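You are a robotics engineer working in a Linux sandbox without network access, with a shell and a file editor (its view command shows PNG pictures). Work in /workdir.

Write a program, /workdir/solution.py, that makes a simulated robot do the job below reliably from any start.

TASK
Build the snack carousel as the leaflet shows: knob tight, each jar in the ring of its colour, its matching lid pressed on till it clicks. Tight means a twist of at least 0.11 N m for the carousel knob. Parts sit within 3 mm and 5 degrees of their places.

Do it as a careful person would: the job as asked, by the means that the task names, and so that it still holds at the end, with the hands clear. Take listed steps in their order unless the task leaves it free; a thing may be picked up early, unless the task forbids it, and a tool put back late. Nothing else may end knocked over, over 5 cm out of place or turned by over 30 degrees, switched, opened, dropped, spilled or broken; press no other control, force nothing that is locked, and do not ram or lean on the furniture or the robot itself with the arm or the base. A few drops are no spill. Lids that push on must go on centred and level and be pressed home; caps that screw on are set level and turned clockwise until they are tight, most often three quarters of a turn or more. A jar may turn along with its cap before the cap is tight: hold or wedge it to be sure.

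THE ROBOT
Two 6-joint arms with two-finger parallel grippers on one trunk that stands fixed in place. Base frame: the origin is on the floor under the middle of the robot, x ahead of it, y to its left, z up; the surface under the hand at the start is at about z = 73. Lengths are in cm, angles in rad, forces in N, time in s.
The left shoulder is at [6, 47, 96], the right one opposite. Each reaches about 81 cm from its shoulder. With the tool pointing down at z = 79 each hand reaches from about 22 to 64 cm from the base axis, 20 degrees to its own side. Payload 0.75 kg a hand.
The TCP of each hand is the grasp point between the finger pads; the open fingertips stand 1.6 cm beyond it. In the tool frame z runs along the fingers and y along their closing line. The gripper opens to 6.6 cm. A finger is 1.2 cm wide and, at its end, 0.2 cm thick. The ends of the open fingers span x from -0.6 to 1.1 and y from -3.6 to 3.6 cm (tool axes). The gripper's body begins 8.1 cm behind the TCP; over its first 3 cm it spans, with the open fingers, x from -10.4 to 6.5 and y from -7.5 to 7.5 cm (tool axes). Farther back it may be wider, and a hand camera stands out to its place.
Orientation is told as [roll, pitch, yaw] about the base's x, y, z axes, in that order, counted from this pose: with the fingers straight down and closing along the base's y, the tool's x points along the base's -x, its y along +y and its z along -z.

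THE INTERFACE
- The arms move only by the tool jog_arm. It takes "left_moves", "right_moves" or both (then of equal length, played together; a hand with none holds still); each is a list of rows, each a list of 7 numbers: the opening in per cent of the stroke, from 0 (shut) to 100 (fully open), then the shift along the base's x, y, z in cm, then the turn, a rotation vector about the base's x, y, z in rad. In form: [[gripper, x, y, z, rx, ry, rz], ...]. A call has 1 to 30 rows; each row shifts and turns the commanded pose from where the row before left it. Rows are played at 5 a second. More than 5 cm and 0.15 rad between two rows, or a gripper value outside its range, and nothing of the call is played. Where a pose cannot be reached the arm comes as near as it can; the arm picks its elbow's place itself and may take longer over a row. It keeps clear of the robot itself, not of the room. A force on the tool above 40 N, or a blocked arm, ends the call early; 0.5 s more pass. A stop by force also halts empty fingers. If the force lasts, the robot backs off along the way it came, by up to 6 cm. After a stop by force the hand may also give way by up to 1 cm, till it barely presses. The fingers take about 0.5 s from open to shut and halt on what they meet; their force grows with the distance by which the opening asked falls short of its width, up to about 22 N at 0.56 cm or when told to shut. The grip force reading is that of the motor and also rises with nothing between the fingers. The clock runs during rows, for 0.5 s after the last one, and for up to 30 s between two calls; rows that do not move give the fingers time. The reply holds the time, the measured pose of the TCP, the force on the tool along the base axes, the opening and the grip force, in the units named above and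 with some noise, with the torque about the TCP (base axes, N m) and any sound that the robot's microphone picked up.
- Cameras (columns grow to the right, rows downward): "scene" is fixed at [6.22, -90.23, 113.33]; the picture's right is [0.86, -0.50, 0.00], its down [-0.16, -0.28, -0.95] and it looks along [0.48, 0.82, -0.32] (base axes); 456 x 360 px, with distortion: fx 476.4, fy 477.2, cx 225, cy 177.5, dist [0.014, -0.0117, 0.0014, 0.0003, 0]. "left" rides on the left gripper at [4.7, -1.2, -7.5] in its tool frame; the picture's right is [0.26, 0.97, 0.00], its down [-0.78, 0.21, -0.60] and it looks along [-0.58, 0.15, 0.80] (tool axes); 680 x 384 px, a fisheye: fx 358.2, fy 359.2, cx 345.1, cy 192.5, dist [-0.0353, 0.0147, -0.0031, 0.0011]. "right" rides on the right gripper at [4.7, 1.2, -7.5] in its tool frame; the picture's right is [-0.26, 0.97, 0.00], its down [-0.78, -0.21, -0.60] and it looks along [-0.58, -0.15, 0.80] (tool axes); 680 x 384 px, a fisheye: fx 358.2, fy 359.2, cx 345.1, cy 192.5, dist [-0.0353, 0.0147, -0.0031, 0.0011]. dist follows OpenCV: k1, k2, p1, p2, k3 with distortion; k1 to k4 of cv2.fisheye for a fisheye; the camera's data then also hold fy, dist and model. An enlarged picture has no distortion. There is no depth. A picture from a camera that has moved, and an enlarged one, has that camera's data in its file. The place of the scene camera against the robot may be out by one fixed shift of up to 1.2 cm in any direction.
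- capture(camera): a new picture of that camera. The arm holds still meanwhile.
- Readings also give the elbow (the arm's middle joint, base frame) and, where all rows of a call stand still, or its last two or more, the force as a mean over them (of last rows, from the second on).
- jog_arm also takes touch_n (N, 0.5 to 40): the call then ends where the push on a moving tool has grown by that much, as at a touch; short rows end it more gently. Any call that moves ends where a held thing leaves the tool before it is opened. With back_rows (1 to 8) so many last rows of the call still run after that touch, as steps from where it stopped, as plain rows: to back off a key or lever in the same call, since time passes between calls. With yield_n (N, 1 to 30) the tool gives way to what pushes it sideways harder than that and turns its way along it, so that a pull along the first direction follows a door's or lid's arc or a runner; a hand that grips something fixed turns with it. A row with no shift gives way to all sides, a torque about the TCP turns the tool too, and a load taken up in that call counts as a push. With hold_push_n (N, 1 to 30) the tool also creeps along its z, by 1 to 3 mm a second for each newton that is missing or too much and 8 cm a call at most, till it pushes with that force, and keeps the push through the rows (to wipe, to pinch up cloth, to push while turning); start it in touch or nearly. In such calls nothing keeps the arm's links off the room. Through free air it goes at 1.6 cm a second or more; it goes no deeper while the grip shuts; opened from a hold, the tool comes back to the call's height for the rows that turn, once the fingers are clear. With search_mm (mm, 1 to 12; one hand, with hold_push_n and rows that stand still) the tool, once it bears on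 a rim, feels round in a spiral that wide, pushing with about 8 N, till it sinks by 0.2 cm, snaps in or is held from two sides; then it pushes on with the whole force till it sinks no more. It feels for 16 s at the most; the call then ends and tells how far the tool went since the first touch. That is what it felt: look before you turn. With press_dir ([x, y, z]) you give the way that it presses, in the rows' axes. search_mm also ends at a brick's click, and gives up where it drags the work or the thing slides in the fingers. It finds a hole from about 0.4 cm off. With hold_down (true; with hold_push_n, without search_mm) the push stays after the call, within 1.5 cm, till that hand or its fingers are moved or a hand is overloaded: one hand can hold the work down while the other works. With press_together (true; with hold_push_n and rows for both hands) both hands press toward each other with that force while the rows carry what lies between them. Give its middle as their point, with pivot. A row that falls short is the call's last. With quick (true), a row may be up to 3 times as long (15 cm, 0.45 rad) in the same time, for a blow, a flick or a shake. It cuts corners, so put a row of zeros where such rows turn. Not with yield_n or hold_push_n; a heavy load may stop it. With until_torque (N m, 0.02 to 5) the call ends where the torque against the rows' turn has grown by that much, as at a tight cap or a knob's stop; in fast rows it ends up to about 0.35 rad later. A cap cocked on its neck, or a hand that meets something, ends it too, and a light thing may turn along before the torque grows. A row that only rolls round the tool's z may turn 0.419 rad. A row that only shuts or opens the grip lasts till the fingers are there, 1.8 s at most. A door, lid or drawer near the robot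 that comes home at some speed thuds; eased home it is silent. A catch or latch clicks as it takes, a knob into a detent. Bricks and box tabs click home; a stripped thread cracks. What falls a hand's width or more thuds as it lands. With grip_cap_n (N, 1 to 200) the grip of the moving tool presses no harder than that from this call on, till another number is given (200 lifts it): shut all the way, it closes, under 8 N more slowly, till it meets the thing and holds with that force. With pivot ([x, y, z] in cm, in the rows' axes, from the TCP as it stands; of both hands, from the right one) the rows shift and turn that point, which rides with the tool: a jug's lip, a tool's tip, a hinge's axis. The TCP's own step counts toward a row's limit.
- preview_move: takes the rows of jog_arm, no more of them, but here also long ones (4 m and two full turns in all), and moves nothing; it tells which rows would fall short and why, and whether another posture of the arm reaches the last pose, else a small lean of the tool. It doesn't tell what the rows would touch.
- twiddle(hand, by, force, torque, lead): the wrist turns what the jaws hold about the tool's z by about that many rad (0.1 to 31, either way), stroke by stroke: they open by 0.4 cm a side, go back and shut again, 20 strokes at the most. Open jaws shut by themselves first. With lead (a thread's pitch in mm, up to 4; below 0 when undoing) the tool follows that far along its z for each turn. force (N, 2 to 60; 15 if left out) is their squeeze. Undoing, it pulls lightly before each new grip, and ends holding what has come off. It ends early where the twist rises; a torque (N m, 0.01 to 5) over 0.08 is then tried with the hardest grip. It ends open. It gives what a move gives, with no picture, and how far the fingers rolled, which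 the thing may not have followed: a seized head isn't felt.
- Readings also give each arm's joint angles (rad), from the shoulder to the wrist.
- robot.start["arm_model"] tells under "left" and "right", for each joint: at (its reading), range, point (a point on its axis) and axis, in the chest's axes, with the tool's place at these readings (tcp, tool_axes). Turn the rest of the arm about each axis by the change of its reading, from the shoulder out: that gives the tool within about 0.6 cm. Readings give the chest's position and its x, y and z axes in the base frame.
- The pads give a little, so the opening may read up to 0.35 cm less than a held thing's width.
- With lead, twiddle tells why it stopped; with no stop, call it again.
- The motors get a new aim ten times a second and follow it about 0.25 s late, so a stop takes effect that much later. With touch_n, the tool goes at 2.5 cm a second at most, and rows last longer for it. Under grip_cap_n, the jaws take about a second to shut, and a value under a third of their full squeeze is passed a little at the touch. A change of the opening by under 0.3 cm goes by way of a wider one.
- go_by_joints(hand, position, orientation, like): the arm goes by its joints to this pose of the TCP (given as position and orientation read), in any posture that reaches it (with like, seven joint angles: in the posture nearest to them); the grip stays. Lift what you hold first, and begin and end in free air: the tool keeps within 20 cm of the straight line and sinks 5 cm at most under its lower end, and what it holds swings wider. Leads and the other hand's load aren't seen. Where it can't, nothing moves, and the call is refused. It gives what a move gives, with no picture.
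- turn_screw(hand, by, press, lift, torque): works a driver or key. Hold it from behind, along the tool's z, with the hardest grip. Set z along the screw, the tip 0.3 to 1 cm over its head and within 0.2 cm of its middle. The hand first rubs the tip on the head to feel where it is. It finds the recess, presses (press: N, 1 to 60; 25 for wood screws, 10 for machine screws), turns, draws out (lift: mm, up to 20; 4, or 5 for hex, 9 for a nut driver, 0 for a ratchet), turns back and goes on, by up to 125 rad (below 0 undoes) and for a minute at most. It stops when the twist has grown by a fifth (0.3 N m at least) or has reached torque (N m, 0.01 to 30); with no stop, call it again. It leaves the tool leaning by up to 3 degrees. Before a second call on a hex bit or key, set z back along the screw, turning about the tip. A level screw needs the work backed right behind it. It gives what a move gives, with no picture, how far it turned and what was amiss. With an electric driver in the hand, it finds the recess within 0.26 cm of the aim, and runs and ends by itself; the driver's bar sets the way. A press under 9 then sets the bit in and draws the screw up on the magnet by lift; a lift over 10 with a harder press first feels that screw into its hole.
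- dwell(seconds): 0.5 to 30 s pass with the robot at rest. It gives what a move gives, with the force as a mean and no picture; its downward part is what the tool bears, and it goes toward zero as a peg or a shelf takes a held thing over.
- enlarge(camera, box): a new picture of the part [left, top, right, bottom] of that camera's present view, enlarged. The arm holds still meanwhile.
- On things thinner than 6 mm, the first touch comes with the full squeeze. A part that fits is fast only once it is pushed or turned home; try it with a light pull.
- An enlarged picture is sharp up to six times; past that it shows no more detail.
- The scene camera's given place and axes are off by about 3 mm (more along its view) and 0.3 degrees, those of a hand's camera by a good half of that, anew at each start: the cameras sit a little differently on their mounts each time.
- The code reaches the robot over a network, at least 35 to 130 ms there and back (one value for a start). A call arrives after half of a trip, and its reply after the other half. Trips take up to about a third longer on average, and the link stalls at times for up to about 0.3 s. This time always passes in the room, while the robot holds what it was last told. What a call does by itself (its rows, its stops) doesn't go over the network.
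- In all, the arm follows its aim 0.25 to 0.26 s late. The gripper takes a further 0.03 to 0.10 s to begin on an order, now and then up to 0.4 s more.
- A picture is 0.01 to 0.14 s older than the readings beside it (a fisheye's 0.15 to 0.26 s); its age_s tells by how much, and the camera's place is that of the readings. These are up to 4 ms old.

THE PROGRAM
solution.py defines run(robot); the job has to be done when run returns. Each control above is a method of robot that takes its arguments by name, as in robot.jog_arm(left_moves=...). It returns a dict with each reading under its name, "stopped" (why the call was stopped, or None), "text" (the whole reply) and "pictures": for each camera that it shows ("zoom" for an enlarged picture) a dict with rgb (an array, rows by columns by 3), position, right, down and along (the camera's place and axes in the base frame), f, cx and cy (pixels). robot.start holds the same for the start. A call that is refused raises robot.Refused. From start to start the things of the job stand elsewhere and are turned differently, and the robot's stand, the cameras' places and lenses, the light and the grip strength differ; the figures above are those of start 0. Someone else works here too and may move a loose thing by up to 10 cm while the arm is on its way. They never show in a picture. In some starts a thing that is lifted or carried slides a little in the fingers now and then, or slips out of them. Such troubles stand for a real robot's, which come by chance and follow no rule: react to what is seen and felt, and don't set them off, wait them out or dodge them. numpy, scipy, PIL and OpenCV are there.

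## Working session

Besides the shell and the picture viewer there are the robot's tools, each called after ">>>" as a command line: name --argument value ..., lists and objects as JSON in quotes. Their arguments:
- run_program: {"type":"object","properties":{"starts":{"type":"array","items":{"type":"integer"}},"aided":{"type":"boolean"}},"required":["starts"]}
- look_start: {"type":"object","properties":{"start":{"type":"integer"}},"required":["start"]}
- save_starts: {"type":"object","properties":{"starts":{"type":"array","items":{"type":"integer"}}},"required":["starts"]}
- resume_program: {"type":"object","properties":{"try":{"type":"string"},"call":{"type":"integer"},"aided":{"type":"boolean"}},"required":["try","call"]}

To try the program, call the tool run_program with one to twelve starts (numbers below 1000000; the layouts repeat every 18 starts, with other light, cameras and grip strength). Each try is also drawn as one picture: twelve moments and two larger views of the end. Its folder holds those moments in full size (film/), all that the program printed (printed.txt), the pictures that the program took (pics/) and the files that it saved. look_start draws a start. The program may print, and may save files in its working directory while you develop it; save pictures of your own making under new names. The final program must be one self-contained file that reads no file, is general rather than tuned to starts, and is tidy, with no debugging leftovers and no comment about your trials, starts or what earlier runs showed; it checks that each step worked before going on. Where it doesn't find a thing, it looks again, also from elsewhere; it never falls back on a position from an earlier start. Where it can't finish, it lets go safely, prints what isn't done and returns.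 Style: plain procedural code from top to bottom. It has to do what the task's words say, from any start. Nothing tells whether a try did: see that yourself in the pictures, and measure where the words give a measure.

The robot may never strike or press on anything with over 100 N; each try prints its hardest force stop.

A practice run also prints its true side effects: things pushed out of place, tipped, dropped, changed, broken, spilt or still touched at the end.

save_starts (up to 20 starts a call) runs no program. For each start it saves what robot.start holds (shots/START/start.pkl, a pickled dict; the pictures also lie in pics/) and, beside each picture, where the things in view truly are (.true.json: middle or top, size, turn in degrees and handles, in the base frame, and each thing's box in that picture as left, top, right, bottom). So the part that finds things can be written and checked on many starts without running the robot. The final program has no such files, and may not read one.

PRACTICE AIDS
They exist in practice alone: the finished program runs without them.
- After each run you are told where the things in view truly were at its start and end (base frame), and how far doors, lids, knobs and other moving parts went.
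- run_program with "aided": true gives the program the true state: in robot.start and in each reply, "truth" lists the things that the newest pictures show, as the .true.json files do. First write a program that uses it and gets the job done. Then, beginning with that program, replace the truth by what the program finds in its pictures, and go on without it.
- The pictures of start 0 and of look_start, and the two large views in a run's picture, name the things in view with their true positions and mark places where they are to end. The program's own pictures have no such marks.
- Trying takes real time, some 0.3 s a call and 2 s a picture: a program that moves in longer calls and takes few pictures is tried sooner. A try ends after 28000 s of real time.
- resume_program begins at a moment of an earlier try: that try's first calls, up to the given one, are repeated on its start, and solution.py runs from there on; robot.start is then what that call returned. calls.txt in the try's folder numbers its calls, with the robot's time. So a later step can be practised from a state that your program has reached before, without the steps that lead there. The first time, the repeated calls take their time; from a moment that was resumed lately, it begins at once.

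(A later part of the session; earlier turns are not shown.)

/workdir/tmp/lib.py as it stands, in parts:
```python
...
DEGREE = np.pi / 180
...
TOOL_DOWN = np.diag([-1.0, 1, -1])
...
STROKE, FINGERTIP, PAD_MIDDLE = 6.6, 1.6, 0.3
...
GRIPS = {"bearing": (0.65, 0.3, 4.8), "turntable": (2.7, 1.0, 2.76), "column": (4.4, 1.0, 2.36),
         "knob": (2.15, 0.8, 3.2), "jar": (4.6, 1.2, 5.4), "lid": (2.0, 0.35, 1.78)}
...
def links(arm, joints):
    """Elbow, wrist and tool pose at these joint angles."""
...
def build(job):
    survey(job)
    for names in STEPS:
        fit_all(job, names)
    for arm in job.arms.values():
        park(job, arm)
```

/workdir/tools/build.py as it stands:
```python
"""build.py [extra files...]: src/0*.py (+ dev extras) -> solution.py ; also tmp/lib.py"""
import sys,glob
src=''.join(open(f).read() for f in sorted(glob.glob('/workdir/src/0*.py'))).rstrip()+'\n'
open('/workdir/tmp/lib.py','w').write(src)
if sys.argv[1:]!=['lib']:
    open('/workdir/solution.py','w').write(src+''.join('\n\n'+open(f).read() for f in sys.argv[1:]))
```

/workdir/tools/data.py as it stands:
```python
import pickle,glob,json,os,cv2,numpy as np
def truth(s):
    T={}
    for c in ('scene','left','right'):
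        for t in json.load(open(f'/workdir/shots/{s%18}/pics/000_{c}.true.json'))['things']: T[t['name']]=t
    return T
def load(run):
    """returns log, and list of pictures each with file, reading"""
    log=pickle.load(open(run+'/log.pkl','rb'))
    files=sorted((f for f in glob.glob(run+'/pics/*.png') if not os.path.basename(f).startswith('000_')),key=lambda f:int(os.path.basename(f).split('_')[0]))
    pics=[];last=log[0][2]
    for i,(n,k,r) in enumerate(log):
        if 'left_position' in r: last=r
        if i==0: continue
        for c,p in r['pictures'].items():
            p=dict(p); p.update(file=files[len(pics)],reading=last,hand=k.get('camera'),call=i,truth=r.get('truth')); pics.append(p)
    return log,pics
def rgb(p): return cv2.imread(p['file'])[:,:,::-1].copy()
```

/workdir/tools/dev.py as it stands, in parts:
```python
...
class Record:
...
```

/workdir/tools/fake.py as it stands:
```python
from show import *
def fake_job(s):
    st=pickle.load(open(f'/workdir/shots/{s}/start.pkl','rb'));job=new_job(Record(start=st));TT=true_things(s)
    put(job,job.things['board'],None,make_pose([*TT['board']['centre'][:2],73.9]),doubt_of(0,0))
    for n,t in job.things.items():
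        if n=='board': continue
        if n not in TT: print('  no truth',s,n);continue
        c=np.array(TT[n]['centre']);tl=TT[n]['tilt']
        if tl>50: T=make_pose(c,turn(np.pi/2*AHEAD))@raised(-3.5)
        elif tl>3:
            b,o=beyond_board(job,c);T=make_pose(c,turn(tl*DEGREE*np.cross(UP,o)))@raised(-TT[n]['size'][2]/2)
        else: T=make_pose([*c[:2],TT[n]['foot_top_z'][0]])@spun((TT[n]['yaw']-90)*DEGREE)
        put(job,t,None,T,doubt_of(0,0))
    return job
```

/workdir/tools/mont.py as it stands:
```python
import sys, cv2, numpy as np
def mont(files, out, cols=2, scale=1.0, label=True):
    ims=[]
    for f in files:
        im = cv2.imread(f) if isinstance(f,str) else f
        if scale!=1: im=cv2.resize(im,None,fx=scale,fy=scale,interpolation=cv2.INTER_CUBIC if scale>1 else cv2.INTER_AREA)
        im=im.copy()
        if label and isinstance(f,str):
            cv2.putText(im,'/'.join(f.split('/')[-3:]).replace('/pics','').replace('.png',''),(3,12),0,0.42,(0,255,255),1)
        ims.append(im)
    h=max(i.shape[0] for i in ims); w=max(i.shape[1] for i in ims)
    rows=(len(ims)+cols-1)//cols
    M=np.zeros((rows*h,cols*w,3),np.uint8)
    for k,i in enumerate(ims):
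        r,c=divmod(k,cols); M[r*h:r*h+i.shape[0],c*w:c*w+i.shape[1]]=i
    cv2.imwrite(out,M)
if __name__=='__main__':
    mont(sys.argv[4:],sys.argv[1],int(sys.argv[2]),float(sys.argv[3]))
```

```bash
cd /workdir && cat > tmp/an1.py <<'EOF'
import pickle,sys,numpy as np
np.set_printoptions(precision=2,suppress=True,linewidth=200)
log=pickle.load(open(f'/workdir/runs/{sys.argv[1]}/log.pkl','rb'))
a,b=int(sys.argv[2]),int(sys.argv[3])
prev=None
for i,(n,k,r) in enumerate(log):
    if not a<=i<=b: continue
    tr={t['name']:t for t in r.get('truth',[])}
    B=tr.get('carousel base');K=tr.get('carousel knob');T=tr.get('turntable') or tr.get('carousel turntable')
    s=f'{i} {n[:3]} '
    if 'left_position' in r: s+=f"t{r['time_s']:.0f} rows{len(k.get('left_moves',[]))} yaw{np.degrees(r['left_orientation'][2]):.0f} F{np.array(r['left_ft_force'])} Mz{r['left_moment'][2]:.2f} op{r['left_opening']:.2f} "
    if B: s+=f"B{B['centre'][:2]} y{B['yaw']:.0f} "
    if K: s+=f"K{K['centre'][2]} y{K['yaw']:.0f} "
    if T: s+=f"T y{T['yaw']:.0f} t{T['tilt']}"
    print(s)
EOF
python3 tmp/an1.py 020_start5 145 295
```

```text
145 jog t281 rows3 yaw-9 F[ 10.8 -11.9  -0.3] Mz0.04 op3.20 B[47.0, 0.0] y-90 K90.1 y-158 T y-158 t2
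146 jog t282 rows4 yaw-9 F[ 2.1 -3.2  4.9] Mz-0.07 op3.23 B[47.0, 0.0] y-90 K89.1 y-158 T y-158 t2
147 jog t284 rows4 yaw-9 F[-7.5  9.2  1.5] Mz-0.11 op3.23 B[47.0, 0.0] y-90 K89.1 y-158 T y-158 t2
148 jog t285 rows3 yaw-9 F[-6.5  9.6  1.9] Mz-0.12 op3.23 B[47.0, 0.0] y-90 K89.1 y-158 T y-158 t2
149 cap B[47.0, 0.0] y-90 K89.1 y-158 T y-158 t2
150 jog t291 rows21 yaw-88 F[-13.   12.6   0.1] Mz0.11 op3.23 B[47.1, 0.0] y-91 K89.1 y123 T y-159 t2
151 jog t292 rows2 yaw-89 F[-2.2  1.4  0. ] Mz0.07 op4.03 B[47.1, 0.0] y-91 K89.1 y122 T y-159 t2
152 jog t294 rows7 yaw-89 F[-0.2 -0.1 -3.8] Mz-0.05 op4.03 B[47.1, 0.0] y-91 K89.1 y122 T y-159 t2
153 jog t300 rows25 yaw21 F[  8.1 -17.9   0.1] Mz-0.06 op4.62 B[47.1, 0.0] y-91 K89.1 y122 T y-159 t2
154 cap B[47.1, 0.0] y-91 K89.1 y122 T y-159 t2
155 jog t303 rows7 yaw22 F[-4.4  6.4  0.7] Mz0.02 op4.62 B[47.1, 0.0] y-91 K89.1 y122 T y-159 t2
156 jog t305 rows2 yaw21 F[  6.1 -12.2   4.5] Mz-0.08 op3.23 B[47.1, 0.0] y-91 K89.1 y122 T y-159 t2
157 jog t308 rows14 yaw-47 F[ 6.1 -8.1 -3.2] Mz0.08 op3.23 B[47.1, 0.0] y-91 K89.1 y54 T y-159 t2
158 jog t311 rows13 yaw-109 F[-13.8  10.3  -0.9] Mz0.13 op3.23 B[47.1, 0.0] y-91 K89.0 y-8 T y-159 t2
159 jog t312 rows2 yaw-109 F[-9.   6.4 -1.1] Mz-0.03 op4.62 B[47.1, 0.0] y-91 K89.0 y-8 T y-159 t2
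160 jog t318 rows23 yaw21 F[-8.3 15.1 -1.7] Mz-0.12 op4.62 B[47.1, 0.0] y-91 K89.0 y-8 T y-159 t2
161 cap B[47.1, 0.0] y-91 K89.0 y-8 T y-159 t2
162 jog t320 rows2 yaw22 F[-8.6 17.1 -0.9] Mz0.02 op3.23 B[47.1, 0.0] y-91 K89.0 y-8 T y-159 t2
163 jog t323 rows14 yaw-47 F[ 5.5 -8.3 -1.3] Mz0.06 op3.25 B[47.1, 0.0] y-91 K89.0 y-77 T y-159 t2
164 jog t326 rows13 yaw-109 F[-12.4   8.7   0.1] Mz0.15 op3.25 B[47.1, 0.0] y-91 K89.0 y-138 T y-159 t2
165 jog t328 rows2 yaw-109 F[-7.2  4.8 -0.3] Mz-0.03 op4.65 B[47.1, 0.0] y-91 K89.0 y-138 T y-159 t2
166 jog t333 rows23 yaw21 F[-7.6 14.2 -0.3] Mz-0.11 op4.65 B[47.1, 0.0] y-91 K89.0 y-138 T y-159 t2
167 cap B[47.1, 0.0] y-91 K89.0 y-138 T y-159 t2
168 jog t335 rows3 yaw22 F[-1.7  2.3  0.6] Mz0.07 op4.65 B[47.1, 0.0] y-91 K89.0 y-138 T y-159 t2
169 jog t337 rows2 yaw22 F[-7.8 10.1  1.1] Mz0.03 op3.25 B[47.1, 0.0] y-91 K89.0 y-139 T y-160 t2
170 jog t340 rows14 yaw-47 F[ 7.3 -7.3 -1.6] Mz0.05 op3.25 B[47.2, 0.0] y-92 K89.0 y153 T y-160 t2
171 jog t344 rows13 yaw-109 F[-12.6   9.3  -1.6] Mz0.16 op3.25 B[47.2, 0.0] y-92 K89.0 y91 T y-161 t2
172 jog t345 rows2 yaw-109 F[-6.4  4.2 -1.4] Mz0.01 op4.65 B[47.2, 0.0] y-92 K89.0 y91 T y-161 t2
173 jog t350 rows23 yaw21 F[-6.8 12.9 -0.7] Mz-0.05 op4.65 B[47.2, 0.0] y-92 K89.0 y91 T y-161 t2
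174 cap B[47.2, 0.0] y-92 K89.0 y91 T y-161 t2
175 jog t353 rows3 yaw21 F[-8.3 15.2 -1. ] Mz0.05 op4.65 B[47.2, 0.0] y-92 K89.0 y91 T y-161 t2
176 jog t354 rows2 yaw22 F[-8.5 15.6  0.7] Mz0.03 op3.25 B[47.2, 0.0] y-92 K89.0 y91 T y-161 t2
177 jog t357 rows14 yaw-47 F[ 5.  -5.1  0.4] Mz0.09 op3.25 B[47.6, 0.1] y-94 K88.9 y23 T y-163 t2
178 jog t361 rows13 yaw-108 F[-10.4   8.3  -0.8] Mz0.20 op3.25 B[47.6, 0.1] y-94 K88.9 y-37 T y-163 t2
179 jog t363 rows2 yaw-108 F[-6.8  4.7 -1.7] Mz0.02 op4.65 B[47.6, 0.1] y-94 K88.9 y-37 T y-163 t2
180 jog t368 rows23 yaw21 F[-7.7 14.7 -1.1] Mz-0.12 op4.65 B[47.6, 0.1] y-94 K88.9 y-35 T y-163 t2
181 cap B[47.6, 0.1] y-94 K88.9 y-35 T y-163 t2
182 jog t370 rows4 yaw21 F[-9.3 14.3 -0.2] Mz0.02 op4.65 B[47.6, 0.1] y-94 K88.9 y-35 T y-163 t2
183 jog t371 rows3 yaw22 F[ 10.  -17.   -0.4] Mz-0.07 op4.65 B[47.6, 0.1] y-94 K88.9 y-35 T y-163 t2
184 jog t372 rows3 yaw21 F[-9.4 14.8 -0.9] Mz0.03 op4.65 B[47.6, 0.1] y-94 K88.9 y-35 T y-163 t2
185 jog t374 rows3 yaw21 F[ 5.2 -6.9 -2.7] Mz-0.09 op4.65 B[47.6, 0.1] y-94 K88.9 y-35 T y-163 t2
186 jog t375 rows2 yaw22 F[-3.9  6.5 -0.3] Mz0.19 op3.23 B[47.5, 0.0] y-93 K88.9 y-34 T y-162 t2
187 jog t378 rows14 yaw-46 F[ 4.7 -5.1  0.2] Mz0.09 op3.23 B[47.8, 0.1] y-95 K88.9 y-103 T y-165 t2
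188 jog t382 rows13 yaw-108 F[-10.    9.3   0.7] Mz0.19 op3.23 B[47.9, 0.1] y-96 K88.9 y-165 T y-165 t2
189 jog t383 rows2 yaw-108 F[-9.   7.  -0.8] Mz-0.02 op4.62 B[47.9, 0.1] y-96 K88.9 y-165 T y-165 t2
190 jog t388 rows23 yaw21 F[-2.1  6.2  0.5] Mz-0.07 op4.62 B[47.9, 0.1] y-96 K88.9 y-163 T y-165 t2
191 cap B[47.9, 0.1] y-96 K88.9 y-163 T y-165 t2
192 jog t391 rows3 yaw22 F[-8.4 14.9 -1.5] Mz0.04 op4.62 B[47.9, 0.1] y-96 K88.9 y-163 T y-165 t2
193 jog t392 rows2 yaw22 F[-10.3  15.    1.3] Mz0.03 op3.25 B[47.9, 0.1] y-96 K88.9 y-163 T y-165 t2
194 jog t395 rows14 yaw-47 F[ 4.8 -6.1  0.1] Mz0.07 op3.25 B[47.9, 0.1] y-96 K88.8 y128 T y-165 t2
195 jog t398 rows13 yaw-109 F[-12.3   9.9  -0.7] Mz0.10 op3.25 B[47.9, 0.1] y-96 K88.8 y66 T y-165 t2
196 jog t400 rows2 yaw-109 F[-8.7  5.6 -0.5] Mz-0.04 op4.65 B[47.9, 0.1] y-96 K88.8 y66 T y-165 t2
197 jog t405 rows23 yaw21 F[-7.7 14.1 -1.1] Mz-0.11 op4.65 B[47.9, 0.1] y-96 K88.8 y66 T y-165 t2
198 cap B[47.9, 0.1] y-96 K88.8 y66 T y-165 t2
199 jog t407 rows3 yaw22 F[-3.1  4.5  0.8] Mz0.07 op4.65 B[47.9, 0.1] y-96 K88.8 y66 T y-165 t2
200 jog t408 rows4 yaw22 F[  9.1 -14.8  -1.4] Mz-0.09 op4.65 B[47.9, 0.1] y-96 K88.8 y66 T y-165 t2
201 jog t410 rows2 yaw22 F[0.6 2.7 0.4] Mz-0.04 op3.25 B[47.9, 0.1] y-96 K88.8 y66 T y-165 t2
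202 jog t413 rows14 yaw-47 F[ 4.  -3.9  0. ] Mz0.07 op3.25 B[48.0, 0.1] y-96 K88.8 y-2 T y-165 t2
203 jog t416 rows13 yaw-108 F[-11.2   8.4  -1.2] Mz0.16 op3.25 B[48.0, 0.1] y-96 K88.8 y-63 T y-166 t2
204 jog t418 rows2 yaw-108 F[-8.7  6.2 -1.3] Mz0.00 op4.65 B[48.0, 0.1] y-96 K88.8 y-63 T y-166 t2
205 jog t423 rows23 yaw21 F[-5.3  9.3 -0.2] Mz-0.07 op4.65 B[48.0, 0.1] y-96 K88.8 y-63 T y-166 t2
206 cap B[48.0, 0.1] y-96 K88.8 y-63 T y-166 t2
207 jog t426 rows3 yaw21 F[-5.3  6.9 -0.1] Mz0.11 op4.65 B[48.0, 0.1] y-96 K88.8 y-63 T y-166 t2
208 jog t426 rows2 yaw22 F[-5.4  7.5  1.2] Mz0.11 op3.23 B[48.0, 0.1] y-96 K88.8 y-63 T y-166 t2
209 jog t430 rows14 yaw-46 F[ 4.7 -5.4 -1.4] Mz0.10 op3.23 B[48.2, 0.1] y-98 K88.8 y-131 T y-167 t2
210 jog t433 rows13 yaw-108 F[-11.8  10.4  -1.2] Mz0.16 op3.23 B[48.2, 0.1] y-98 K88.7 y168 T y-167 t2
211 jog t435 rows2 yaw-108 F[-9.2  6.4 -0.7] Mz-0.04 op4.62 B[48.2, 0.1] y-98 K88.7 y168 T y-167 t2
212 jog t440 rows23 yaw21 F[-7.7 15.1 -0.1] Mz-0.10 op4.62 B[48.2, 0.1] y-98 K88.7 y173 T y-167 t2
213 cap B[48.2, 0.1] y-98 K88.7 y173 T y-167 t2
214 jog t442 rows3 yaw22 F[-4.8 10.1 -2.2] Mz-0.02 op4.62 B[48.2, 0.1] y-98 K88.7 y173 T y-167 t2
215 jog t443 rows2 yaw22 F[-4.5  4.8 -0.2] Mz-0.01 op3.23 B[48.2, 0.1] y-98 K88.7 y172 T y-167 t2
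216 jog t447 rows14 yaw-46 F[ 3.2 -3.4  1. ] Mz0.08 op3.25 B[48.5, 0.2] y-100 K88.7 y104 T y-169 t2
217 jog t450 rows13 yaw-108 F[-10.5   9.1   0.4] Mz0.20 op3.25 B[48.5, 0.2] y-100 K88.7 y42 T y-169 t2
218 jog t452 rows2 yaw-108 F[ 8.5 -6.3  1.5] Mz0.04 op4.65 B[48.5, 0.2] y-100 K88.7 y42 T y-169 t2
219 jog t457 rows23 yaw21 F[-8.3 14.3 -0.3] Mz-0.10 op4.65 B[48.5, 0.2] y-100 K88.7 y54 T y-169 t2
220 cap B[48.5, 0.2] y-100 K88.7 y54 T y-169 t2
221 jog t459 rows3 yaw21 F[-8.2 13.6 -0.3] Mz0.04 op4.65 B[48.5, 0.2] y-100 K88.7 y54 T y-169 t2
222 jog t461 rows2 yaw21 F[ 0.5 -3.2  3.4] Mz-0.02 op3.23 B[48.5, 0.2] y-100 K88.7 y53 T y-169 t2
223 jog t464 rows15 yaw-47 F[ 4.6 -5.4 -0.6] Mz0.03 op3.23 B[48.6, 0.2] y-100 K88.7 y-15 T y-169 t2
224 jog t467 rows13 yaw-108 F[-11.8   9.7  -0.6] Mz0.16 op3.23 B[48.6, 0.2] y-100 K88.7 y-76 T y-169 t2
225 jog t469 rows2 yaw-108 F[-10.    7.7  -1.6] Mz-0.03 op4.62 B[48.6, 0.2] y-100 K88.7 y-76 T y-169 t2
226 jog t474 rows23 yaw21 F[-7.7 15.4  0.4] Mz-0.12 op4.62 B[48.6, 0.2] y-100 K88.7 y-76 T y-169 t2
227 cap B[48.6, 0.2] y-100 K88.7 y-76 T y-169 t2
228 jog t477 rows4 yaw21 F[-7.9 12.3 -0.5] Mz0.13 op4.62 B[48.6, 0.2] y-100 K88.7 y-76 T y-169 t2
229 jog t478 rows3 yaw21 F[  9.9 -16.1   0. ] Mz-0.03 op4.62 B[48.6, 0.2] y-100 K88.7 y-76 T y-169 t2
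230 jog t479 rows3 yaw21 F[-7.5 13.9 -0.5] Mz-0.04 op4.62 B[48.6, 0.2] y-100 K88.7 y-76 T y-169 t2
231 jog t480 rows3 yaw21 F[-7.9 14.8 -0.9] Mz-0.03 op4.62 B[48.6, 0.2] y-100 K88.7 y-76 T y-169 t2
232 jog t481 rows2 yaw21 F[ 0.8 -1.9  1.8] Mz0.07 op3.23 B[48.6, 0.2] y-100 K88.6 y-76 T y-169 t2
233 jog t484 rows14 yaw-46 F[ 0.4 -0.2 -0.6] Mz0.11 op3.25 B[49.0, 0.2] y-103 K88.6 y-145 T y-172 t2
234 jog t488 rows13 yaw-108 F[-11.2   9.8   0.3] Mz0.19 op3.25 B[49.0, 0.2] y-103 K88.6 y154 T y-172 t2
235 jog t489 rows2 yaw-108 F[-10.1   7.1  -0.4] Mz-0.05 op4.65 B[49.0, 0.2] y-103 K88.6 y154 T y-173 t2
236 jog t494 rows23 yaw21 F[-3.8  6.7  1.5] Mz-0.07 op4.65 B[49.0, 0.2] y-103 K88.6 y-167 T y-173 t2
237 cap B[49.0, 0.2] y-103 K88.6 y-167 T y-173 t2
238 jog t498 rows7 yaw11 F[  8.4 -15.3   0.5] Mz-0.03 op4.65 B[49.0, 0.2] y-103 K88.6 y-167 T y-173 t2
239 cap B[49.0, 0.2] y-103 K88.6 y-167 T y-173 t2
240 jog t500 rows7 yaw12 F[-8.1 12.9  0. ] Mz0.02 op4.65 B[49.0, 0.2] y-103 K88.6 y-167 T y-173 t2
241 jog t502 rows3 yaw12 F[-7.8 14.1  0.5] Mz-0.10 op4.65 B[49.0, 0.2] y-103 K88.6 y-167 T y-173 t2
242 jog t502 rows2 yaw12 F[-8.1 14.5  0.5] Mz-0.08 op3.23 B[49.0, 0.2] y-103 K88.6 y-167 T y-172 t2
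243 jog t506 rows15 yaw-57 F[-8.3  9.3  3.1] Mz0.08 op3.23 B[49.1, 0.2] y-104 K88.6 y124 T y-173 t2
244 jog t509 rows11 yaw-108 F[-13.1  10.    0.6] Mz0.17 op3.23 B[49.1, 0.2] y-104 K88.6 y73 T y-173 t2
245 jog t510 rows2 yaw-108 F[-12.4   9.2  -0.4] Mz-0.02 op4.62 B[49.1, 0.2] y-104 K88.6 y73 T y-173 t2
246 jog t515 rows21 yaw11 F[-7.6 13.  -0.5] Mz-0.10 op4.62 B[49.1, 0.2] y-104 K88.6 y73 T y-173 t2
247 cap B[49.1, 0.2] y-104 K88.6 y73 T y-173 t2
248 jog t518 rows2 yaw12 F[-9.8 16.  -0.2] Mz-0.04 op3.23 B[49.1, 0.2] y-104 K88.6 y74 T y-173 t2
249 jog t521 rows15 yaw-57 F[-11.   10.2   3.9] Mz0.04 op3.25 B[49.3, 0.2] y-105 K88.6 y4 T y-174 t2
250 jog t524 rows11 yaw-108 F[-11.7   9.5   0. ] Mz0.20 op3.25 B[49.3, 0.2] y-105 K88.5 y-46 T y-174 t2
251 jog t526 rows2 yaw-108 F[-12.3   9.1  -0.9] Mz-0.02 op4.65 B[49.3, 0.2] y-105 K88.5 y-46 T y-174 t2
252 jog t530 rows21 yaw12 F[-7.6 13.3  0.2] Mz-0.12 op4.65 B[49.3, 0.2] y-105 K88.5 y-46 T y-174 t2
253 cap B[49.3, 0.2] y-105 K88.5 y-46 T y-174 t2
254 jog t533 rows3 yaw12 F[-6.4  9.2 -0.2] Mz0.09 op4.65 B[49.3, 0.2] y-105 K88.5 y-46 T y-174 t2
255 jog t534 rows2 yaw12 F[-6.5  7.9 -0.4] Mz0.03 op3.23 B[49.3, 0.2] y-105 K88.5 y-46 T y-174 t2
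256 jog t537 rows15 yaw-57 F[-9.2  9.5  1.7] Mz0.08 op3.23 B[49.3, 0.2] y-105 K88.5 y-115 T y-174 t2
257 jog t540 rows11 yaw-109 F[-12.7   8.1  -1. ] Mz0.15 op3.23 B[49.3, 0.2] y-105 K88.5 y-166 T y-174 t2
258 jog t542 rows2 yaw-109 F[-12.8   9.   -0.7] Mz-0.05 op4.62 B[49.3, 0.2] y-105 K88.5 y-166 T y-174 t2
259 jog t547 rows21 yaw11 F[-7.4 12.9  0.4] Mz-0.13 op4.62 B[49.3, 0.2] y-105 K88.5 y-166 T y-174 t2
260 cap B[49.3, 0.2] y-105 K88.5 y-166 T y-174 t2
261 jog t549 rows3 yaw12 F[-8.3 12.4  0.2] Mz-0.04 op4.62 B[49.3, 0.2] y-105 K88.5 y-166 T y-174 t2
262 jog t550 rows2 yaw12 F[-8.8 14.9  0. ] Mz-0.04 op3.25 B[49.3, 0.2] y-105 K88.5 y-166 T y-174 t2
263 jog t553 rows15 yaw-57 F[-10.1   9.9   1.3] Mz0.08 op3.25 B[49.4, 0.2] y-105 K88.5 y125 T y-174 t2
264 jog t556 rows11 yaw-108 F[-12.1   9.1  -0.6] Mz0.14 op3.25 B[49.4, 0.2] y-105 K88.5 y74 T y-174 t2
265 jog t558 rows2 yaw-109 F[-11.8   9.7  -1.4] Mz-0.02 op4.65 B[49.4, 0.2] y-105 K88.5 y74 T y-174 t2
266 jog t562 rows21 yaw11 F[-7.7 13.9 -0.4] Mz-0.10 op4.65 B[49.4, 0.2] y-105 K88.5 y74 T y-174 t2
267 cap B[49.4, 0.2] y-105 K88.5 y74 T y-174 t2
268 jog t564 rows2 yaw12 F[-9.  13.9 -0.2] Mz-0.01 op3.23 B[49.4, 0.2] y-105 K88.5 y73 T y-174 t2
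269 jog t566 rows6 yaw-8 F[ 2.5 -7.3  0.3] Mz0.21 op3.25 B[49.4, 0.2] y-105 K88.4 y54 T y-174 t2
270 jog t568 rows6 yaw-28 F[ 3.5 -6.2 -1. ] Mz0.17 op3.25 B[49.4, 0.2] y-106 K88.4 y33 T y-175 t2
271 jog t570 rows7 yaw-48 F[-6.5  4.9 -2.5] Mz0.09 op3.25 B[49.6, 0.2] y-107 K88.4 y13 T y-176 t2
272 jog t572 rows7 yaw-68 F[-7.3  7.7  3.4] Mz0.07 op3.25 B[49.6, 0.2] y-107 K88.4 y-7 T y-176 t2
273 jog t574 rows6 yaw-88 F[-10.4   8.5   0.6] Mz0.11 op3.25 B[49.6, 0.2] y-107 K88.4 y-27 T y-176 t2
274 jog t576 rows6 yaw-108 F[-11.7   8.8   1.6] Mz0.18 op3.25 B[49.6, 0.2] y-107 K88.4 y-46 T y-176 t2
275 jog t577 rows2 yaw-108 F[11.  -8.3  1.2] Mz0.03 op4.65 B[49.6, 0.2] y-107 K88.4 y-46 T y-176 t2
276 jog t582 rows21 yaw12 F[-7.  13.9  0.1] Mz-0.11 op4.65 B[49.6, 0.2] y-107 K88.4 y-46 T y-176 t2
277 cap B[49.6, 0.2] y-107 K88.4 y-46 T y-176 t2
278 jog t584 rows3 yaw12 F[-9.5 13.7 -0.2] Mz-0.01 op4.65 B[49.6, 0.2] y-107 K88.4 y-46 T y-176 t2
279 jog t586 rows2 yaw12 F[-10.7  15.4  -0.3] Mz-0.01 op3.23 B[49.6, 0.2] y-107 K88.4 y-46 T y-176 t2
280 jog t588 rows6 yaw-8 F[  5.8 -10.9  -1.9] Mz0.13 op3.23 B[49.6, 0.2] y-107 K88.4 y-67 T y-176 t2
281 jog t590 rows6 yaw-28 F[ 3.1 -5.4 -0.5] Mz0.15 op3.23 B[49.6, 0.2] y-107 K88.4 y-87 T y-176 t2
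282 jog t592 rows7 yaw-48 F[-4.   3.7 -4. ] Mz0.07 op3.23 B[49.6, 0.2] y-107 K88.4 y-107 T y-176 t2
283 jog t594 rows7 yaw-68 F[-7.5  8.4  3.8] Mz0.09 op3.23 B[49.6, 0.2] y-107 K88.4 y-127 T y-176 t2
284 jog t596 rows6 yaw-88 F[-9.2  7.1  0.4] Mz0.08 op3.23 B[49.6, 0.1] y-107 K88.4 y-147 T y-176 t2
285 jog t597 rows6 yaw-109 F[-12.8   9.9  -1.1] Mz0.14 op3.23 B[49.6, 0.1] y-107 K88.4 y-167 T y-176 t2
286 jog t599 rows2 yaw-108 F[10.8 -7.6 -0.3] Mz0.02 op4.62 B[49.6, 0.1] y-107 K88.4 y-166 T y-176 t2
287 jog t604 rows21 yaw11 F[-7.3 13.1 -0.6] Mz-0.11 op4.62 B[49.6, 0.1] y-107 K88.4 y-166 T y-176 t2
288 cap B[49.6, 0.1] y-107 K88.4 y-166 T y-176 t2
289 jog t606 rows3 yaw12 F[  8.2 -15.   -0.4] Mz-0.03 op4.62 B[49.6, 0.1] y-107 K88.4 y-166 T y-176 t2
290 jog t608 rows2 yaw12 F[-5.1  9.2 -1.3] Mz-0.10 op3.23 B[49.6, 0.2] y-107 K88.4 y-166 T y-176 t2
291 jog t609 rows6 yaw-7 F[  7.1 -12.5   0.9] Mz0.75 op3.23 B[49.6, 0.3] y-109 K88.4 y-177 T y-178 t2
292 jog t611 rows6 yaw-27 F[ 6.  -9.8 -0.5] Mz0.80 op3.25 B[49.6, 0.3] y-117 K88.4 y174 T y174 t2
293 jog t612 rows2 yaw-28 F[ 3.  -4.9 -2.3] Mz-0.01 op4.65 B[49.6, 0.3] y-117 K88.4 y174 T y174 t2
294 jog t614 rows6 yaw-28 F[ 7.1 -8.6 -1.1] Mz-0.08 op4.65 B[49.6, 0.3] y-117 K88.4 y174 T y174 t2
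295 cap B[49.6, 0.3] y-117 K88.4 y174 T y174 t2
```

```bash
cd /workdir && cat > tmp/an2.py <<'EOF'
import pickle,sys,numpy as np
np.set_printoptions(precision=2,suppress=True,linewidth=200)
log=pickle.load(open(f'/workdir/runs/{sys.argv[1]}/log.pkl','rb'))
a,b=int(sys.argv[2]),int(sys.argv[3]);h=sys.argv[4];names=sys.argv[5:]
def short(n): return n.replace('carousel ','').replace(' snack','').replace('jar lid','lid').replace(' ring','')
for i,(n,k,r) in enumerate(log):
    if not a<=i<=b: continue
    tr={short(t['name']):t for t in r.get('truth',[])}
    s=f'{i} {n[:3]} '
    if 'left_position' in r:
        s+=f"t{r['time_s']:.0f} r{len(k.get(h+'_moves',[]))} p{np.array(r[h+'_position'])} F{np.array(r[h+'_ft_force'])} op{r[h+'_opening']:.2f} g{r[h+'_gripper_force']:.0f} "
        s+=str({k:v for k,v in r.items() if not k.startswith(('left_','right_','chest','time_s','text','pictures','truth')) and v is not None} or '')
    for nm in names:
        t=tr.get(nm.replace('_',' '))
        if t: s+=f" | {nm[:4]} {t['centre']} y{t['yaw']:.0f} t{t['tilt']}"
    print(s)
EOF
cp tmp/an2.py tools/calls.py; python3 tools/calls.py 020_start2 25 41 left turntable; cat tools/plan_test.py; cat tools/show.py
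```

```text
25 cap  | turn [43.0, 29.5, 75.8] y-65 t0
26 jog t62 r6 p[42.73 29.73 77.15] F[-4.4  3.1  2.9] op4.20 g0 {"left joints allow a turn about the tool's z of": [4.887, -1.222]} | turn [43.0, 29.5, 75.8] y-65 t0
27 jog t64 r2 p[42.88 29.7  77.13] F[-5.2  3.6  3.4] op2.74 g32 {"left joints allow a turn about the tool's z of": [4.887, -1.222]} | turn [43.2, 29.4, 75.8] y-65 t0
28 jog t65 r5 p[42.75 29.79 79.34] F[ 0.8 -0.7 -7.5] op2.74 g32 {"left joints allow a turn about the tool's z of": [4.712, -1.222]} | turn [43.0, 29.5, 78.0] y-65 t0
29 jog t68 r23 p[44.   25.79 88.87] F[ 6.3 -3.9 -1.7] op0.00 g25 {'stopped': 'stopped in row 8 (left hand): the held thing left the tool; the commanded pose is now the measured one', "left joints allow a turn about the tool's z of": [4.363, -1.571], 'stopped in row 8 (left hand)': 'the held thing left the tool; the commanded pose is now the measured one'} | turn [42.8, 29.7, 75.8] y-67 t0
30 jog t70 r7 p[32.77 22.47 91.2 ] F[ 5.1 -4.8  0. ] op0.00 g25 {"left joints allow a turn about the tool's z of": [4.189, -1.745]} | turn [42.8, 29.7, 75.8] y-67 t0
31 jog t70 r2 p[32.57 22.59 91.21] F[ 6.  -5.5  0.2] op6.60 g0 {"left joints allow a turn about the tool's z of": [4.189, -1.745]} | turn [42.8, 29.7, 75.8] y-67 t0
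32 cap  | turn [42.8, 29.7, 75.8] y-67 t0
33 jog t75 r8 p[40.38 28.71 82.14] F[-0.1  0.5  2.5] op4.20 g0 {"left joints allow a turn about the tool's z of": [4.712, -1.222]} | turn [42.8, 29.7, 75.8] y-67 t0
34 cap  | turn [42.8, 29.7, 75.8] y-67 t0
35 jog t77 r6 p[41.36 29.42 79.35] F[-5.1  2.8  3.1] op4.20 g0 {"left joints allow a turn about the tool's z of": [4.887, -1.222]} | turn [42.8, 29.7, 75.8] y-67 t0
36 cap  | turn [42.8, 29.7, 75.8] y-67 t0
37 jog t80 r6 p[42.41 29.96 77.15] F[-4.6  1.8  2.7] op4.20 g0 {"left joints allow a turn about the tool's z of": [4.887, -1.222]} | turn [42.8, 29.7, 75.8] y-67 t0
38 jog t81 r2 p[42.56 29.96 77.16] F[-1.9  0.5  2. ] op2.74 g32 {"left joints allow a turn about the tool's z of": [4.887, -1.222]} | turn [42.9, 29.6, 75.9] y-67 t0
39 jog t83 r5 p[42.43 29.97 79.46] F[ 0.4 -0.6 -7.8] op2.74 g32 {"left joints allow a turn about the tool's z of": [4.712, -1.222]} | turn [42.8, 29.7, 78.2] y-67 t0
40 jog t88 r23 p[42.    4.67 93.08] F[0.6 0.  1. ] op2.74 g31 {"left joints allow a turn about the tool's z of": [3.491, -2.443]} | turn [42.1, 4.6, 91.5] y-127 t1
41 cap  | turn [42.1, 4.6, 91.5] y-127 t1
from fake import *
def best(job,arm,t,seat,rise):
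    a=grip_costs(job,arm,t,where(job,t),3,1.2).reshape(-1,36);b=grip_costs(job,arm,t,seat,rise,.8).reshape(-1,36)
    c=a.min(1)+b.min(1)+.5*WAYS[::36,1]**2;i=c.argmin()
    return c[i],i*5,a[i].argmin()*10-180,b[i].argmin()*10-180
for s in map(int,sys.argv[1:]):
    job=fake_job(s);L,R=job.arms.values();T=job.things;base=where(job,T['base']);t0=time.time();out=[]
    for n,h in (('bearing',1.9),('turntable',2.8),('column',6.7),('knob',12.65)):
        if T[n].known: out.append('%s %.1f l%d %d>%d'%(n[:3],*best(job,L,T[n],base@raised(h),15.5-h)))
        put(job,T[n],T['base'],raised(h),doubt_of(0,0))
    az=heading(R.shoulder-base[:3,3])
    for kind,h in(('jar',.42),('lid',6.4)):
      for k,c in enumerate(COLOURS):
        put(job,T['turntable'],T['base'],inv(base)@make_pose(base[:3,3])@raised(2.8)@spun(az-k*72*DEGREE),doubt_of(0,0))
        t=T[c+' '+kind];seat=make_pose([*RING_PLACES[k],h])
        if t.known: out.append('%s %.1f l%d %d>%d'%(c[0]+kind[0],*best(job,R,t,where(job,T['turntable'])@seat,3)))
        put(job,t,T['turntable'],seat,doubt_of(0,0))
    print(s,base[:2,3],'%.0fs'%(time.time()-t0),' | '.join(out))
import sys; sys.path[:0]=['/workdir/tools','/workdir/tmp']
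import numpy as np,cv2,pickle,time
import lib; from lib import *
from data import load,rgb,truth
from mont import mont
np.set_printoptions(precision=2,suppress=True,linewidth=220)
def short(n): return n.replace('carousel ','').replace(' snack','').replace('jar lid','lid').replace(' ring','')
def true_things(s): return {short(n):t for n,t in truth(s).items()}
def middle(job,t):
    T=where(job,t);h={'knob':3.3,'lid':2.7,'base':14.2,'board':-.9,'bearing':.9,'turntable':3.9}.get(t.kind) or size_of(t)[1];return T[:3,3]+T[:3,2]*h/2
def overlay(job,arm,shot,seen=(),sc=1):
    pic=new_picture(job,arm,shot);im=shot['rgb'][:,:,::-1].copy();e=cv2.morphologyEx(pic.open.astype(np.uint8),cv2.MORPH_GRADIENT,np.ones((2,2)))>0;im[e]=im[e]//2+[64,64,0]
    im=cv2.resize(im,None,fx=sc,fy=sc,interpolation=cv2.INTER_CUBIC)
    for t in job.things.values():
        if not t.known: continue
        T=seen_pose(pic,t,job.state);X=carry(T,outline(pic,t,T)[0]);X=X[(X[:,2]>0)&~behind(others_in(job,pic,t),X,0)&~behind_fingers(job,arm,X,0)]
        for u in project(pic,X): cv2.circle(im,tuple(np.clip(np.round((u+.5)*sc-.5),-9,9999).astype(int)),0 if sc<1.6 else 1,(255,0,255) if t.name in seen else (0,0,255) if t.misses else (255,255,0),-1)
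    return im
def errors(job,TT):
    N=[n for n,t in job.things.items() if t.known and n in TT and t.carrier is None];A=np.array([middle(job,job.things[n]) for n in N]);B=np.array([TT[n]['centre'] for n in N]);w=np.ones(len(N))
    for i in range(8):
        a=np.average(A,0,w);b=np.average(B,0,w);z=((B-b)[:,:2]@[1,1j]*np.conj((A-a)[:,:2]@[1,1j])*w).sum();E=(A-a)@spun(np.angle(z))[:3,:3].T+[b[0],b[1],a[2]]-B;w=1/(.04+(E**2).sum(1))
    return dict(zip(N,E))
```

```bash
cd /workdir
cat > tools/dry.py <<'EOF'
"""whole program on a kinematic fake robot (no pictures, no physics)"""
from fake import *
import traceback
V='-v' in sys.argv
S=Record()
def play(job,arm,aims):
    S.t+=len(aims)*.2+.75;S.calls+=1
    arm.aim=arm.joints=np.array(aims[-1]);arm.opening=arm.grip*STROKE/100;arm.load=np.zeros(6);arm.squeeze=0
    if arm.grip==0 and job.at_work is not None: arm.opening=GRIPS[job.at_work.kind][2];arm.squeeze=30
    if arm.burden<-15: job.heard+='snap'
    if job.at_work is not None and job.at_work.kind=='knob' and arm.grip==0 and not arm.held:
        S.k+=1;arm.load[5]=.8*(S.k>10)
    T=links(arm,arm.aim)[2]
    return {arm.name+'_position':T[:3,3],arm.name+'_orientation':Rotation.from_matrix(T[:3,:3]@TOOL_DOWN.T).as_euler('xyz')}
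def look(job,arm,wanted=()):
    S.pics+=1
    return [n for n,t in job.things.items() if t.known]
lib.play=play;lib.look=look
def wrap_(name):
    f=getattr(lib,name)
    def g(job,*a,**k):
        r=f(job,*a,**k)
        if name=='take': S.out.append('%s %s %d/%d'%(''.join(w[:2] for w in a[1].name.split()),a[0].name[0],*np.round(np.array(a[2][:2])/DEGREE)))
        if name=='bring_over': S.out[-1]+='>%d'%round(a[1]/DEGREE)
        if name=='plan_sweep': S.out.append('sw%d'%round(r[1]/DEGREE))
        if name=='set_aside': S.out.append('aside')
        return r
    setattr(lib,name,g)
for n in ('take','bring_over','plan_sweep','set_aside'): wrap_(n)
for s in [int(a) for a in sys.argv[1:] if a[0]!='-']:
    job=fake_job(s);S.t=S.calls=S.pics=S.k=0;S.out=[];t0=time.time()
    try: lib.build(job)
    except Exception: traceback.print_exc(file=sys.stdout)
    print(f'== {s} cpu {time.time()-t0:.0f} t {S.t:.0f} calls {S.calls} pics {S.pics} undone',[n for n,t in job.things.items() if not t.done and n not in('board','base')],' | '.join(S.out),flush=True)
EOF
python3 tools/build.py lib; cd tools; cat data.py; export OMP_NUM_THREADS=1; (timeout 560 python3 dry.py 0 1 2 3 4 5 6 7 8 > ../tmp/d1.txt 2>&1 &) ; timeout 560 python3 dry.py 9 10 11 12 13 14 15 16 17 > ../tmp/d2.txt 2>&1; sleep 5; cat ../tmp/d1.txt ../tmp/d2.txt | uniq -c
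```

```text
import pickle,glob,json,os,cv2,numpy as np
def truth(s):
    T={}
    for c in ('scene','left','right'):
        for t in json.load(open(f'/workdir/shots/{s%18}/pics/000_{c}.true.json'))['things']: T[t['name']]=t
    return T
def load(run):
    """returns log, and list of pictures each with file, reading"""
    log=pickle.load(open(run+'/log.pkl','rb'))
    files=sorted((f for f in glob.glob(run+'/pics/*.png') if not os.path.basename(f).startswith('000_')),key=lambda f:int(os.path.basename(f).split('_')[0]))
    pics=[];last=log[0][2]
    for i,(n,k,r) in enumerate(log):
        if 'left_position' in r: last=r
        if i==0: continue
        for c,p in r['pictures'].items():
            p=dict(p); p.update(file=files[len(pics)],reading=last,hand=k.get('camera'),call=i,truth=r.get('truth')); pics.append(p)
    return log,pics
def rgb(p): return cv2.imread(p['file'])[:,:,::-1].copy()
      7 Setback: no hand can take the bearing.
      1 == 0 cpu 37 t 651 calls 313 pics 102 undone ['bearing'] tu l -70/25>-50 | co l 10/25>-50 | kn l -120/25>0 | reja r 30/5>50 | sw-104 | grja r 0/5>50 | sw-144 | blja r 30/5>50 | puja r 10/10>80 | sw144 | yeja r 30/35>20 | yeli r 20/10>50 | grli r -20/5>40 | sw144 | puli r 50/10>50 | reli r 40/5>40 | sw108 | blli r -20/5>50
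      7 Setback: no hand can take the bearing.
      1 == 1 cpu 38 t 602 calls 295 pics 98 undone ['bearing'] tu l -70/25>-50 | co l -10/25>-50 | kn l -130/25>0 | reja r 30/5>50 | yeja r 40/10>100 | sw134 | puja r 50/5>50 | sw72 | grja r 30/10>50 | blja r 30/35>80 | grli r 30/5>50 | blli r -20/5>40 | yeli r 110/25>50 | sw-144 | reli r 70/10>40 | puli r -50/5>50
      7 Setback: no hand can take the bearing.
      1 == 2 cpu 37 t 627 calls 299 pics 98 undone ['bearing'] tu l -80/25>-30 | co l -60/5>-50 | kn l -140/10>50 | reja r 50/5>50 | puja r -30/15>10 | sw-128 | grja r 40/10>50 | yeja r 40/10>20 | sw-72 | blja r 20/10>90 | blli r 150/10>50 | grli r 130/10>60 | sw144 | reli r 50/10>60 | yeli r 10/10>50 | sw72 | puli r 130/10>60
      7 Setback: no hand can take the bearing.
      1 Setback: the yellow jar has to be taken anew.
      1 == 3 cpu 32 t 758 calls 379 pics 117 undone ['bearing'] tu l 10/30>-50 | co l -150/35>-50 | kn l 50/30>-10 | blja r -50/10>40 | sw58 | grja r 50/10>40 | sw81 | sw27 | reja r 20/15>50 | sw54 | sw18 | puja r -80/40>20 | yeja r 30/50 | aside | sw-54 | sw-54 | yeja r 50/10>50 | yeli r 30/10>50 | grli r 30/25>40 | reli r 90/25>50 | sw81 | sw27 | puli r 30/15>50 | sw54 | sw54 | blli r -30/10>50
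      7 Setback: no hand can take the bearing.
      1 == 4 cpu 24 t 724 calls 358 pics 112 undone ['bearing'] tu l -60/25>-40 | co l -100/25>-40 | kn l -100/20>0 | reja r 30/20>50 | sw75 | puja r 20/20>50 | sw81 | sw27 | grja r 30/25>50 | blja r 50/25>70 | sw38 | sw70 | yeja r 0/20>50 | yeli r 20/20>50 | reli r 100/35>50 | sw-72 | sw-72 | blli r 30/20>50 | sw-72 | puli r 80/20>50 | sw72 | sw72 | grli r -80/20>50
      1 == 5 cpu 28 t 681 calls 327 pics 106 undone [] be l 150/25>-50 | tu l -70/25>-50 | co l -100/25>-50 | kn l -160/25>0 | yeja r 60/5>40 | grja r 40/10>80 | sw-137 | blja r 30/5>50 | sw-72 | reja r 20/5>50 | puja r 30/40>20 | puli r 40/10>50 | reli r -50/5>40 | sw72 | blli r 20/10>50 | grli r -40/25>50 | sw144 | yeli r 170/15>50
      7 Setback: no hand can take the bearing.
      1 == 6 cpu 23 t 660 calls 322 pics 104 undone ['bearing'] tu l 40/25>-40 | co l -30/25>-40 | kn l -140/25>10 | yeja r 40/25>50 | grja r 60/30>60 | sw41 | sw76 | reja r 30/20>50 | sw72 | puja r -30/20>50 | sw72 | blja r 90/20>50 | blli r 30/35>40 | grli r -80/35>50 | sw-72 | sw-72 | reli r 30/20>50 | yeli r -40/35>40 | puli r -60/35>50
      7 Setback: no hand can take the bearing.
      1 == 7 cpu 39 t 640 calls 304 pics 100 undone ['bearing'] tu l -70/25>-50 | co l -50/25>-50 | kn l -120/25>0 | grja r 30/10>30 | blja r 30/25>50 | sw-122 | reja r 0/5>50 | puja r 10/10>10 | sw-108 | yeja r -20/10>50 | yeli r 60/5>50 | reli r 60/15>60 | grli r -110/15>40 | sw-108 | sw-36 | blli r -40/5>50 | puli r 170/15>40
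      7 Setback: no hand can take the bearing.
      1 == 9 cpu 28 t 658 calls 322 pics 104 undone ['bearing'] tu l 20/25>-50 | co l -110/20>-50 | kn l -70/20>10 | yeja r 40/20>50 | reja r 30/20>30 | sw101 | sw34 | puja r 20/15>50 | blja r 60/15>20 | sw54 | sw54 | grja r 10/10>50 | grli r -80/15>50 | yeli r 130/25>60 | blli r 120/25>40 | sw72 | sw72 | reli r 60/10>50 | puli r -70/25>60
      7 Setback: no hand can take the bearing.
      1 == 10 cpu 35 t 616 calls 304 pics 100 undone ['bearing'] tu l 20/25>-50 | co l -90/25>-50 | kn l 50/25>0 | blja r 30/5>50 | grja r 20/25>0 | sw-111 | puja r 20/5>50 | reja r 20/5>90 | sw-108 | yeja r 80/5>50 | yeli r 30/5>50 | reli r 40/15>60 | grli r -40/15>40 | sw108 | sw36 | puli r 50/5>50 | blli r 10/20>60
      7 Setback: no hand can take the bearing.
      1 == 11 cpu 37 t 609 calls 295 pics 98 undone ['bearing'] tu l 20/25>-50 | co l -110/25>-50 | kn l -130/25>0 | blja r 40/5>50 | grja r 30/20>0 | sw-119 | reja r 40/5>50 | puja r -10/10>10 | sw-108 | yeja r 30/10>50 | yeli r 30/5>50 | reli r 100/15>60 | grli r -100/15>40 | sw108 | puli r 40/10>50 | blli r -60/25>50
      7 Setback: no hand can take the bearing.
      7 Setback: no hand can take the red jar.
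      7 Setback: the red lid has to be taken anew.
      1 == 12 cpu 37 t 746 calls 380 pics 115 undone ['red lid', 'red jar', 'bearing'] tu l -60/25>-40 | co l -100/25>-40 | kn l -100/20>0 | yeja r 60/30>50 | puja r -20/35>40 | sw74 | sw74 | blja r 30/20>50 | sw72 | grja r 10/20>50 | grli r 90/20>50 | sw-72 | blli r 40/20>50 | sw-72 | puli r 20/20>50 | sw-72 | sw-72 | yeli r -40/20>50 | reli r 80/0 | aside | reli r 40/0 | aside | reli r 40/0 | aside | reli r 40/0 | aside | reli r 40/0 | aside | reli r 40/0 | aside | reli r 40/0 | aside
      7 Setback: no hand can take the bearing.
      1 == 13 cpu 34 t 616 calls 304 pics 100 undone ['bearing'] tu l -70/25>-50 | co l -120/25>-50 | kn l -80/20>-10 | reja r 30/5>50 | yeja r 10/20>100 | sw112 | puja r 40/5>50 | blja r -40/5>10 | sw108 | grja r 30/10>50 | grli r 0/5>50 | yeli r 0/15>60 | blli r 80/15>40 | sw-108 | puli r 40/10>40 | sw-108 | reli r 50/5>50
      1 == 14 cpu 14 t 759 calls 372 pics 116 undone [] be l 150/25>-40 | tu l -60/25>-40 | co l 60/25>-40 | kn l 80/20>0 | reja r 40/20>50 | sw76 | puja r 10/20>50 | sw72 | blja r 30/20>50 | sw81 | sw27 | grja r 30/25>40 | yeja r 0/25>30 | yeli r 50/25>50 | grli r -30/25>40 | sw29 | sw86 | sw29 | puli r 60/25>50 | reli r -20/25>40 | sw38 | sw70 | blli r -70/20>50
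      1 == 15 cpu 39 t 673 calls 327 pics 106 undone [] be l 100/25>-50 | tu l -70/25>-50 | co l -140/25>-50 | kn l -120/20>-10 | reja r 20/5>50 | yeja r 70/25>100 | sw112 | puja r 10/5>50 | blja r 0/5>10 | sw72 | grja r 30/40>20 | grli r 30/10>50 | blli r 10/20>40 | sw144 | reli r 60/10>50 | yeli r -50/10>40 | sw108 | puli r 40/5>50
      7 Setback: no hand can take the bearing.
      1 == 16 cpu 41 t 627 calls 304 pics 100 undone ['bearing'] tu l -70/25>-50 | co l -100/25>-50 | kn l 20/20>-10 | reja r 40/5>50 | sw112 | blja r 10/5>50 | puja r 10/15>80 | sw144 | grja r 30/10>40 | yeja r 30/30>30 | yeli r 0/10>50 | grli r -110/10>40 | sw72 | reli r 60/10>50 | sw108 | puli r 40/5>50 | blli r -40/15>60
      1 == 17 cpu 18 t 755 calls 372 pics 116 undone [] be l -180/25>-40 | tu l -60/25>-40 | co l 60/25>-40 | kn l 20/20>0 | reja r 10/20>50 | sw-68 | yeja r 60/20>50 | sw-72 | grja r 30/20>50 | sw-72 | sw-72 | puja r 30/20>50 | sw36 | blja r 30/40>30 | puli r 10/25>40 | blli r 160/25>50 | sw38 | sw70 | grli r 30/20>50 | yeli r 110/35>50 | sw72 | sw72 | reli r 70/20>50
```

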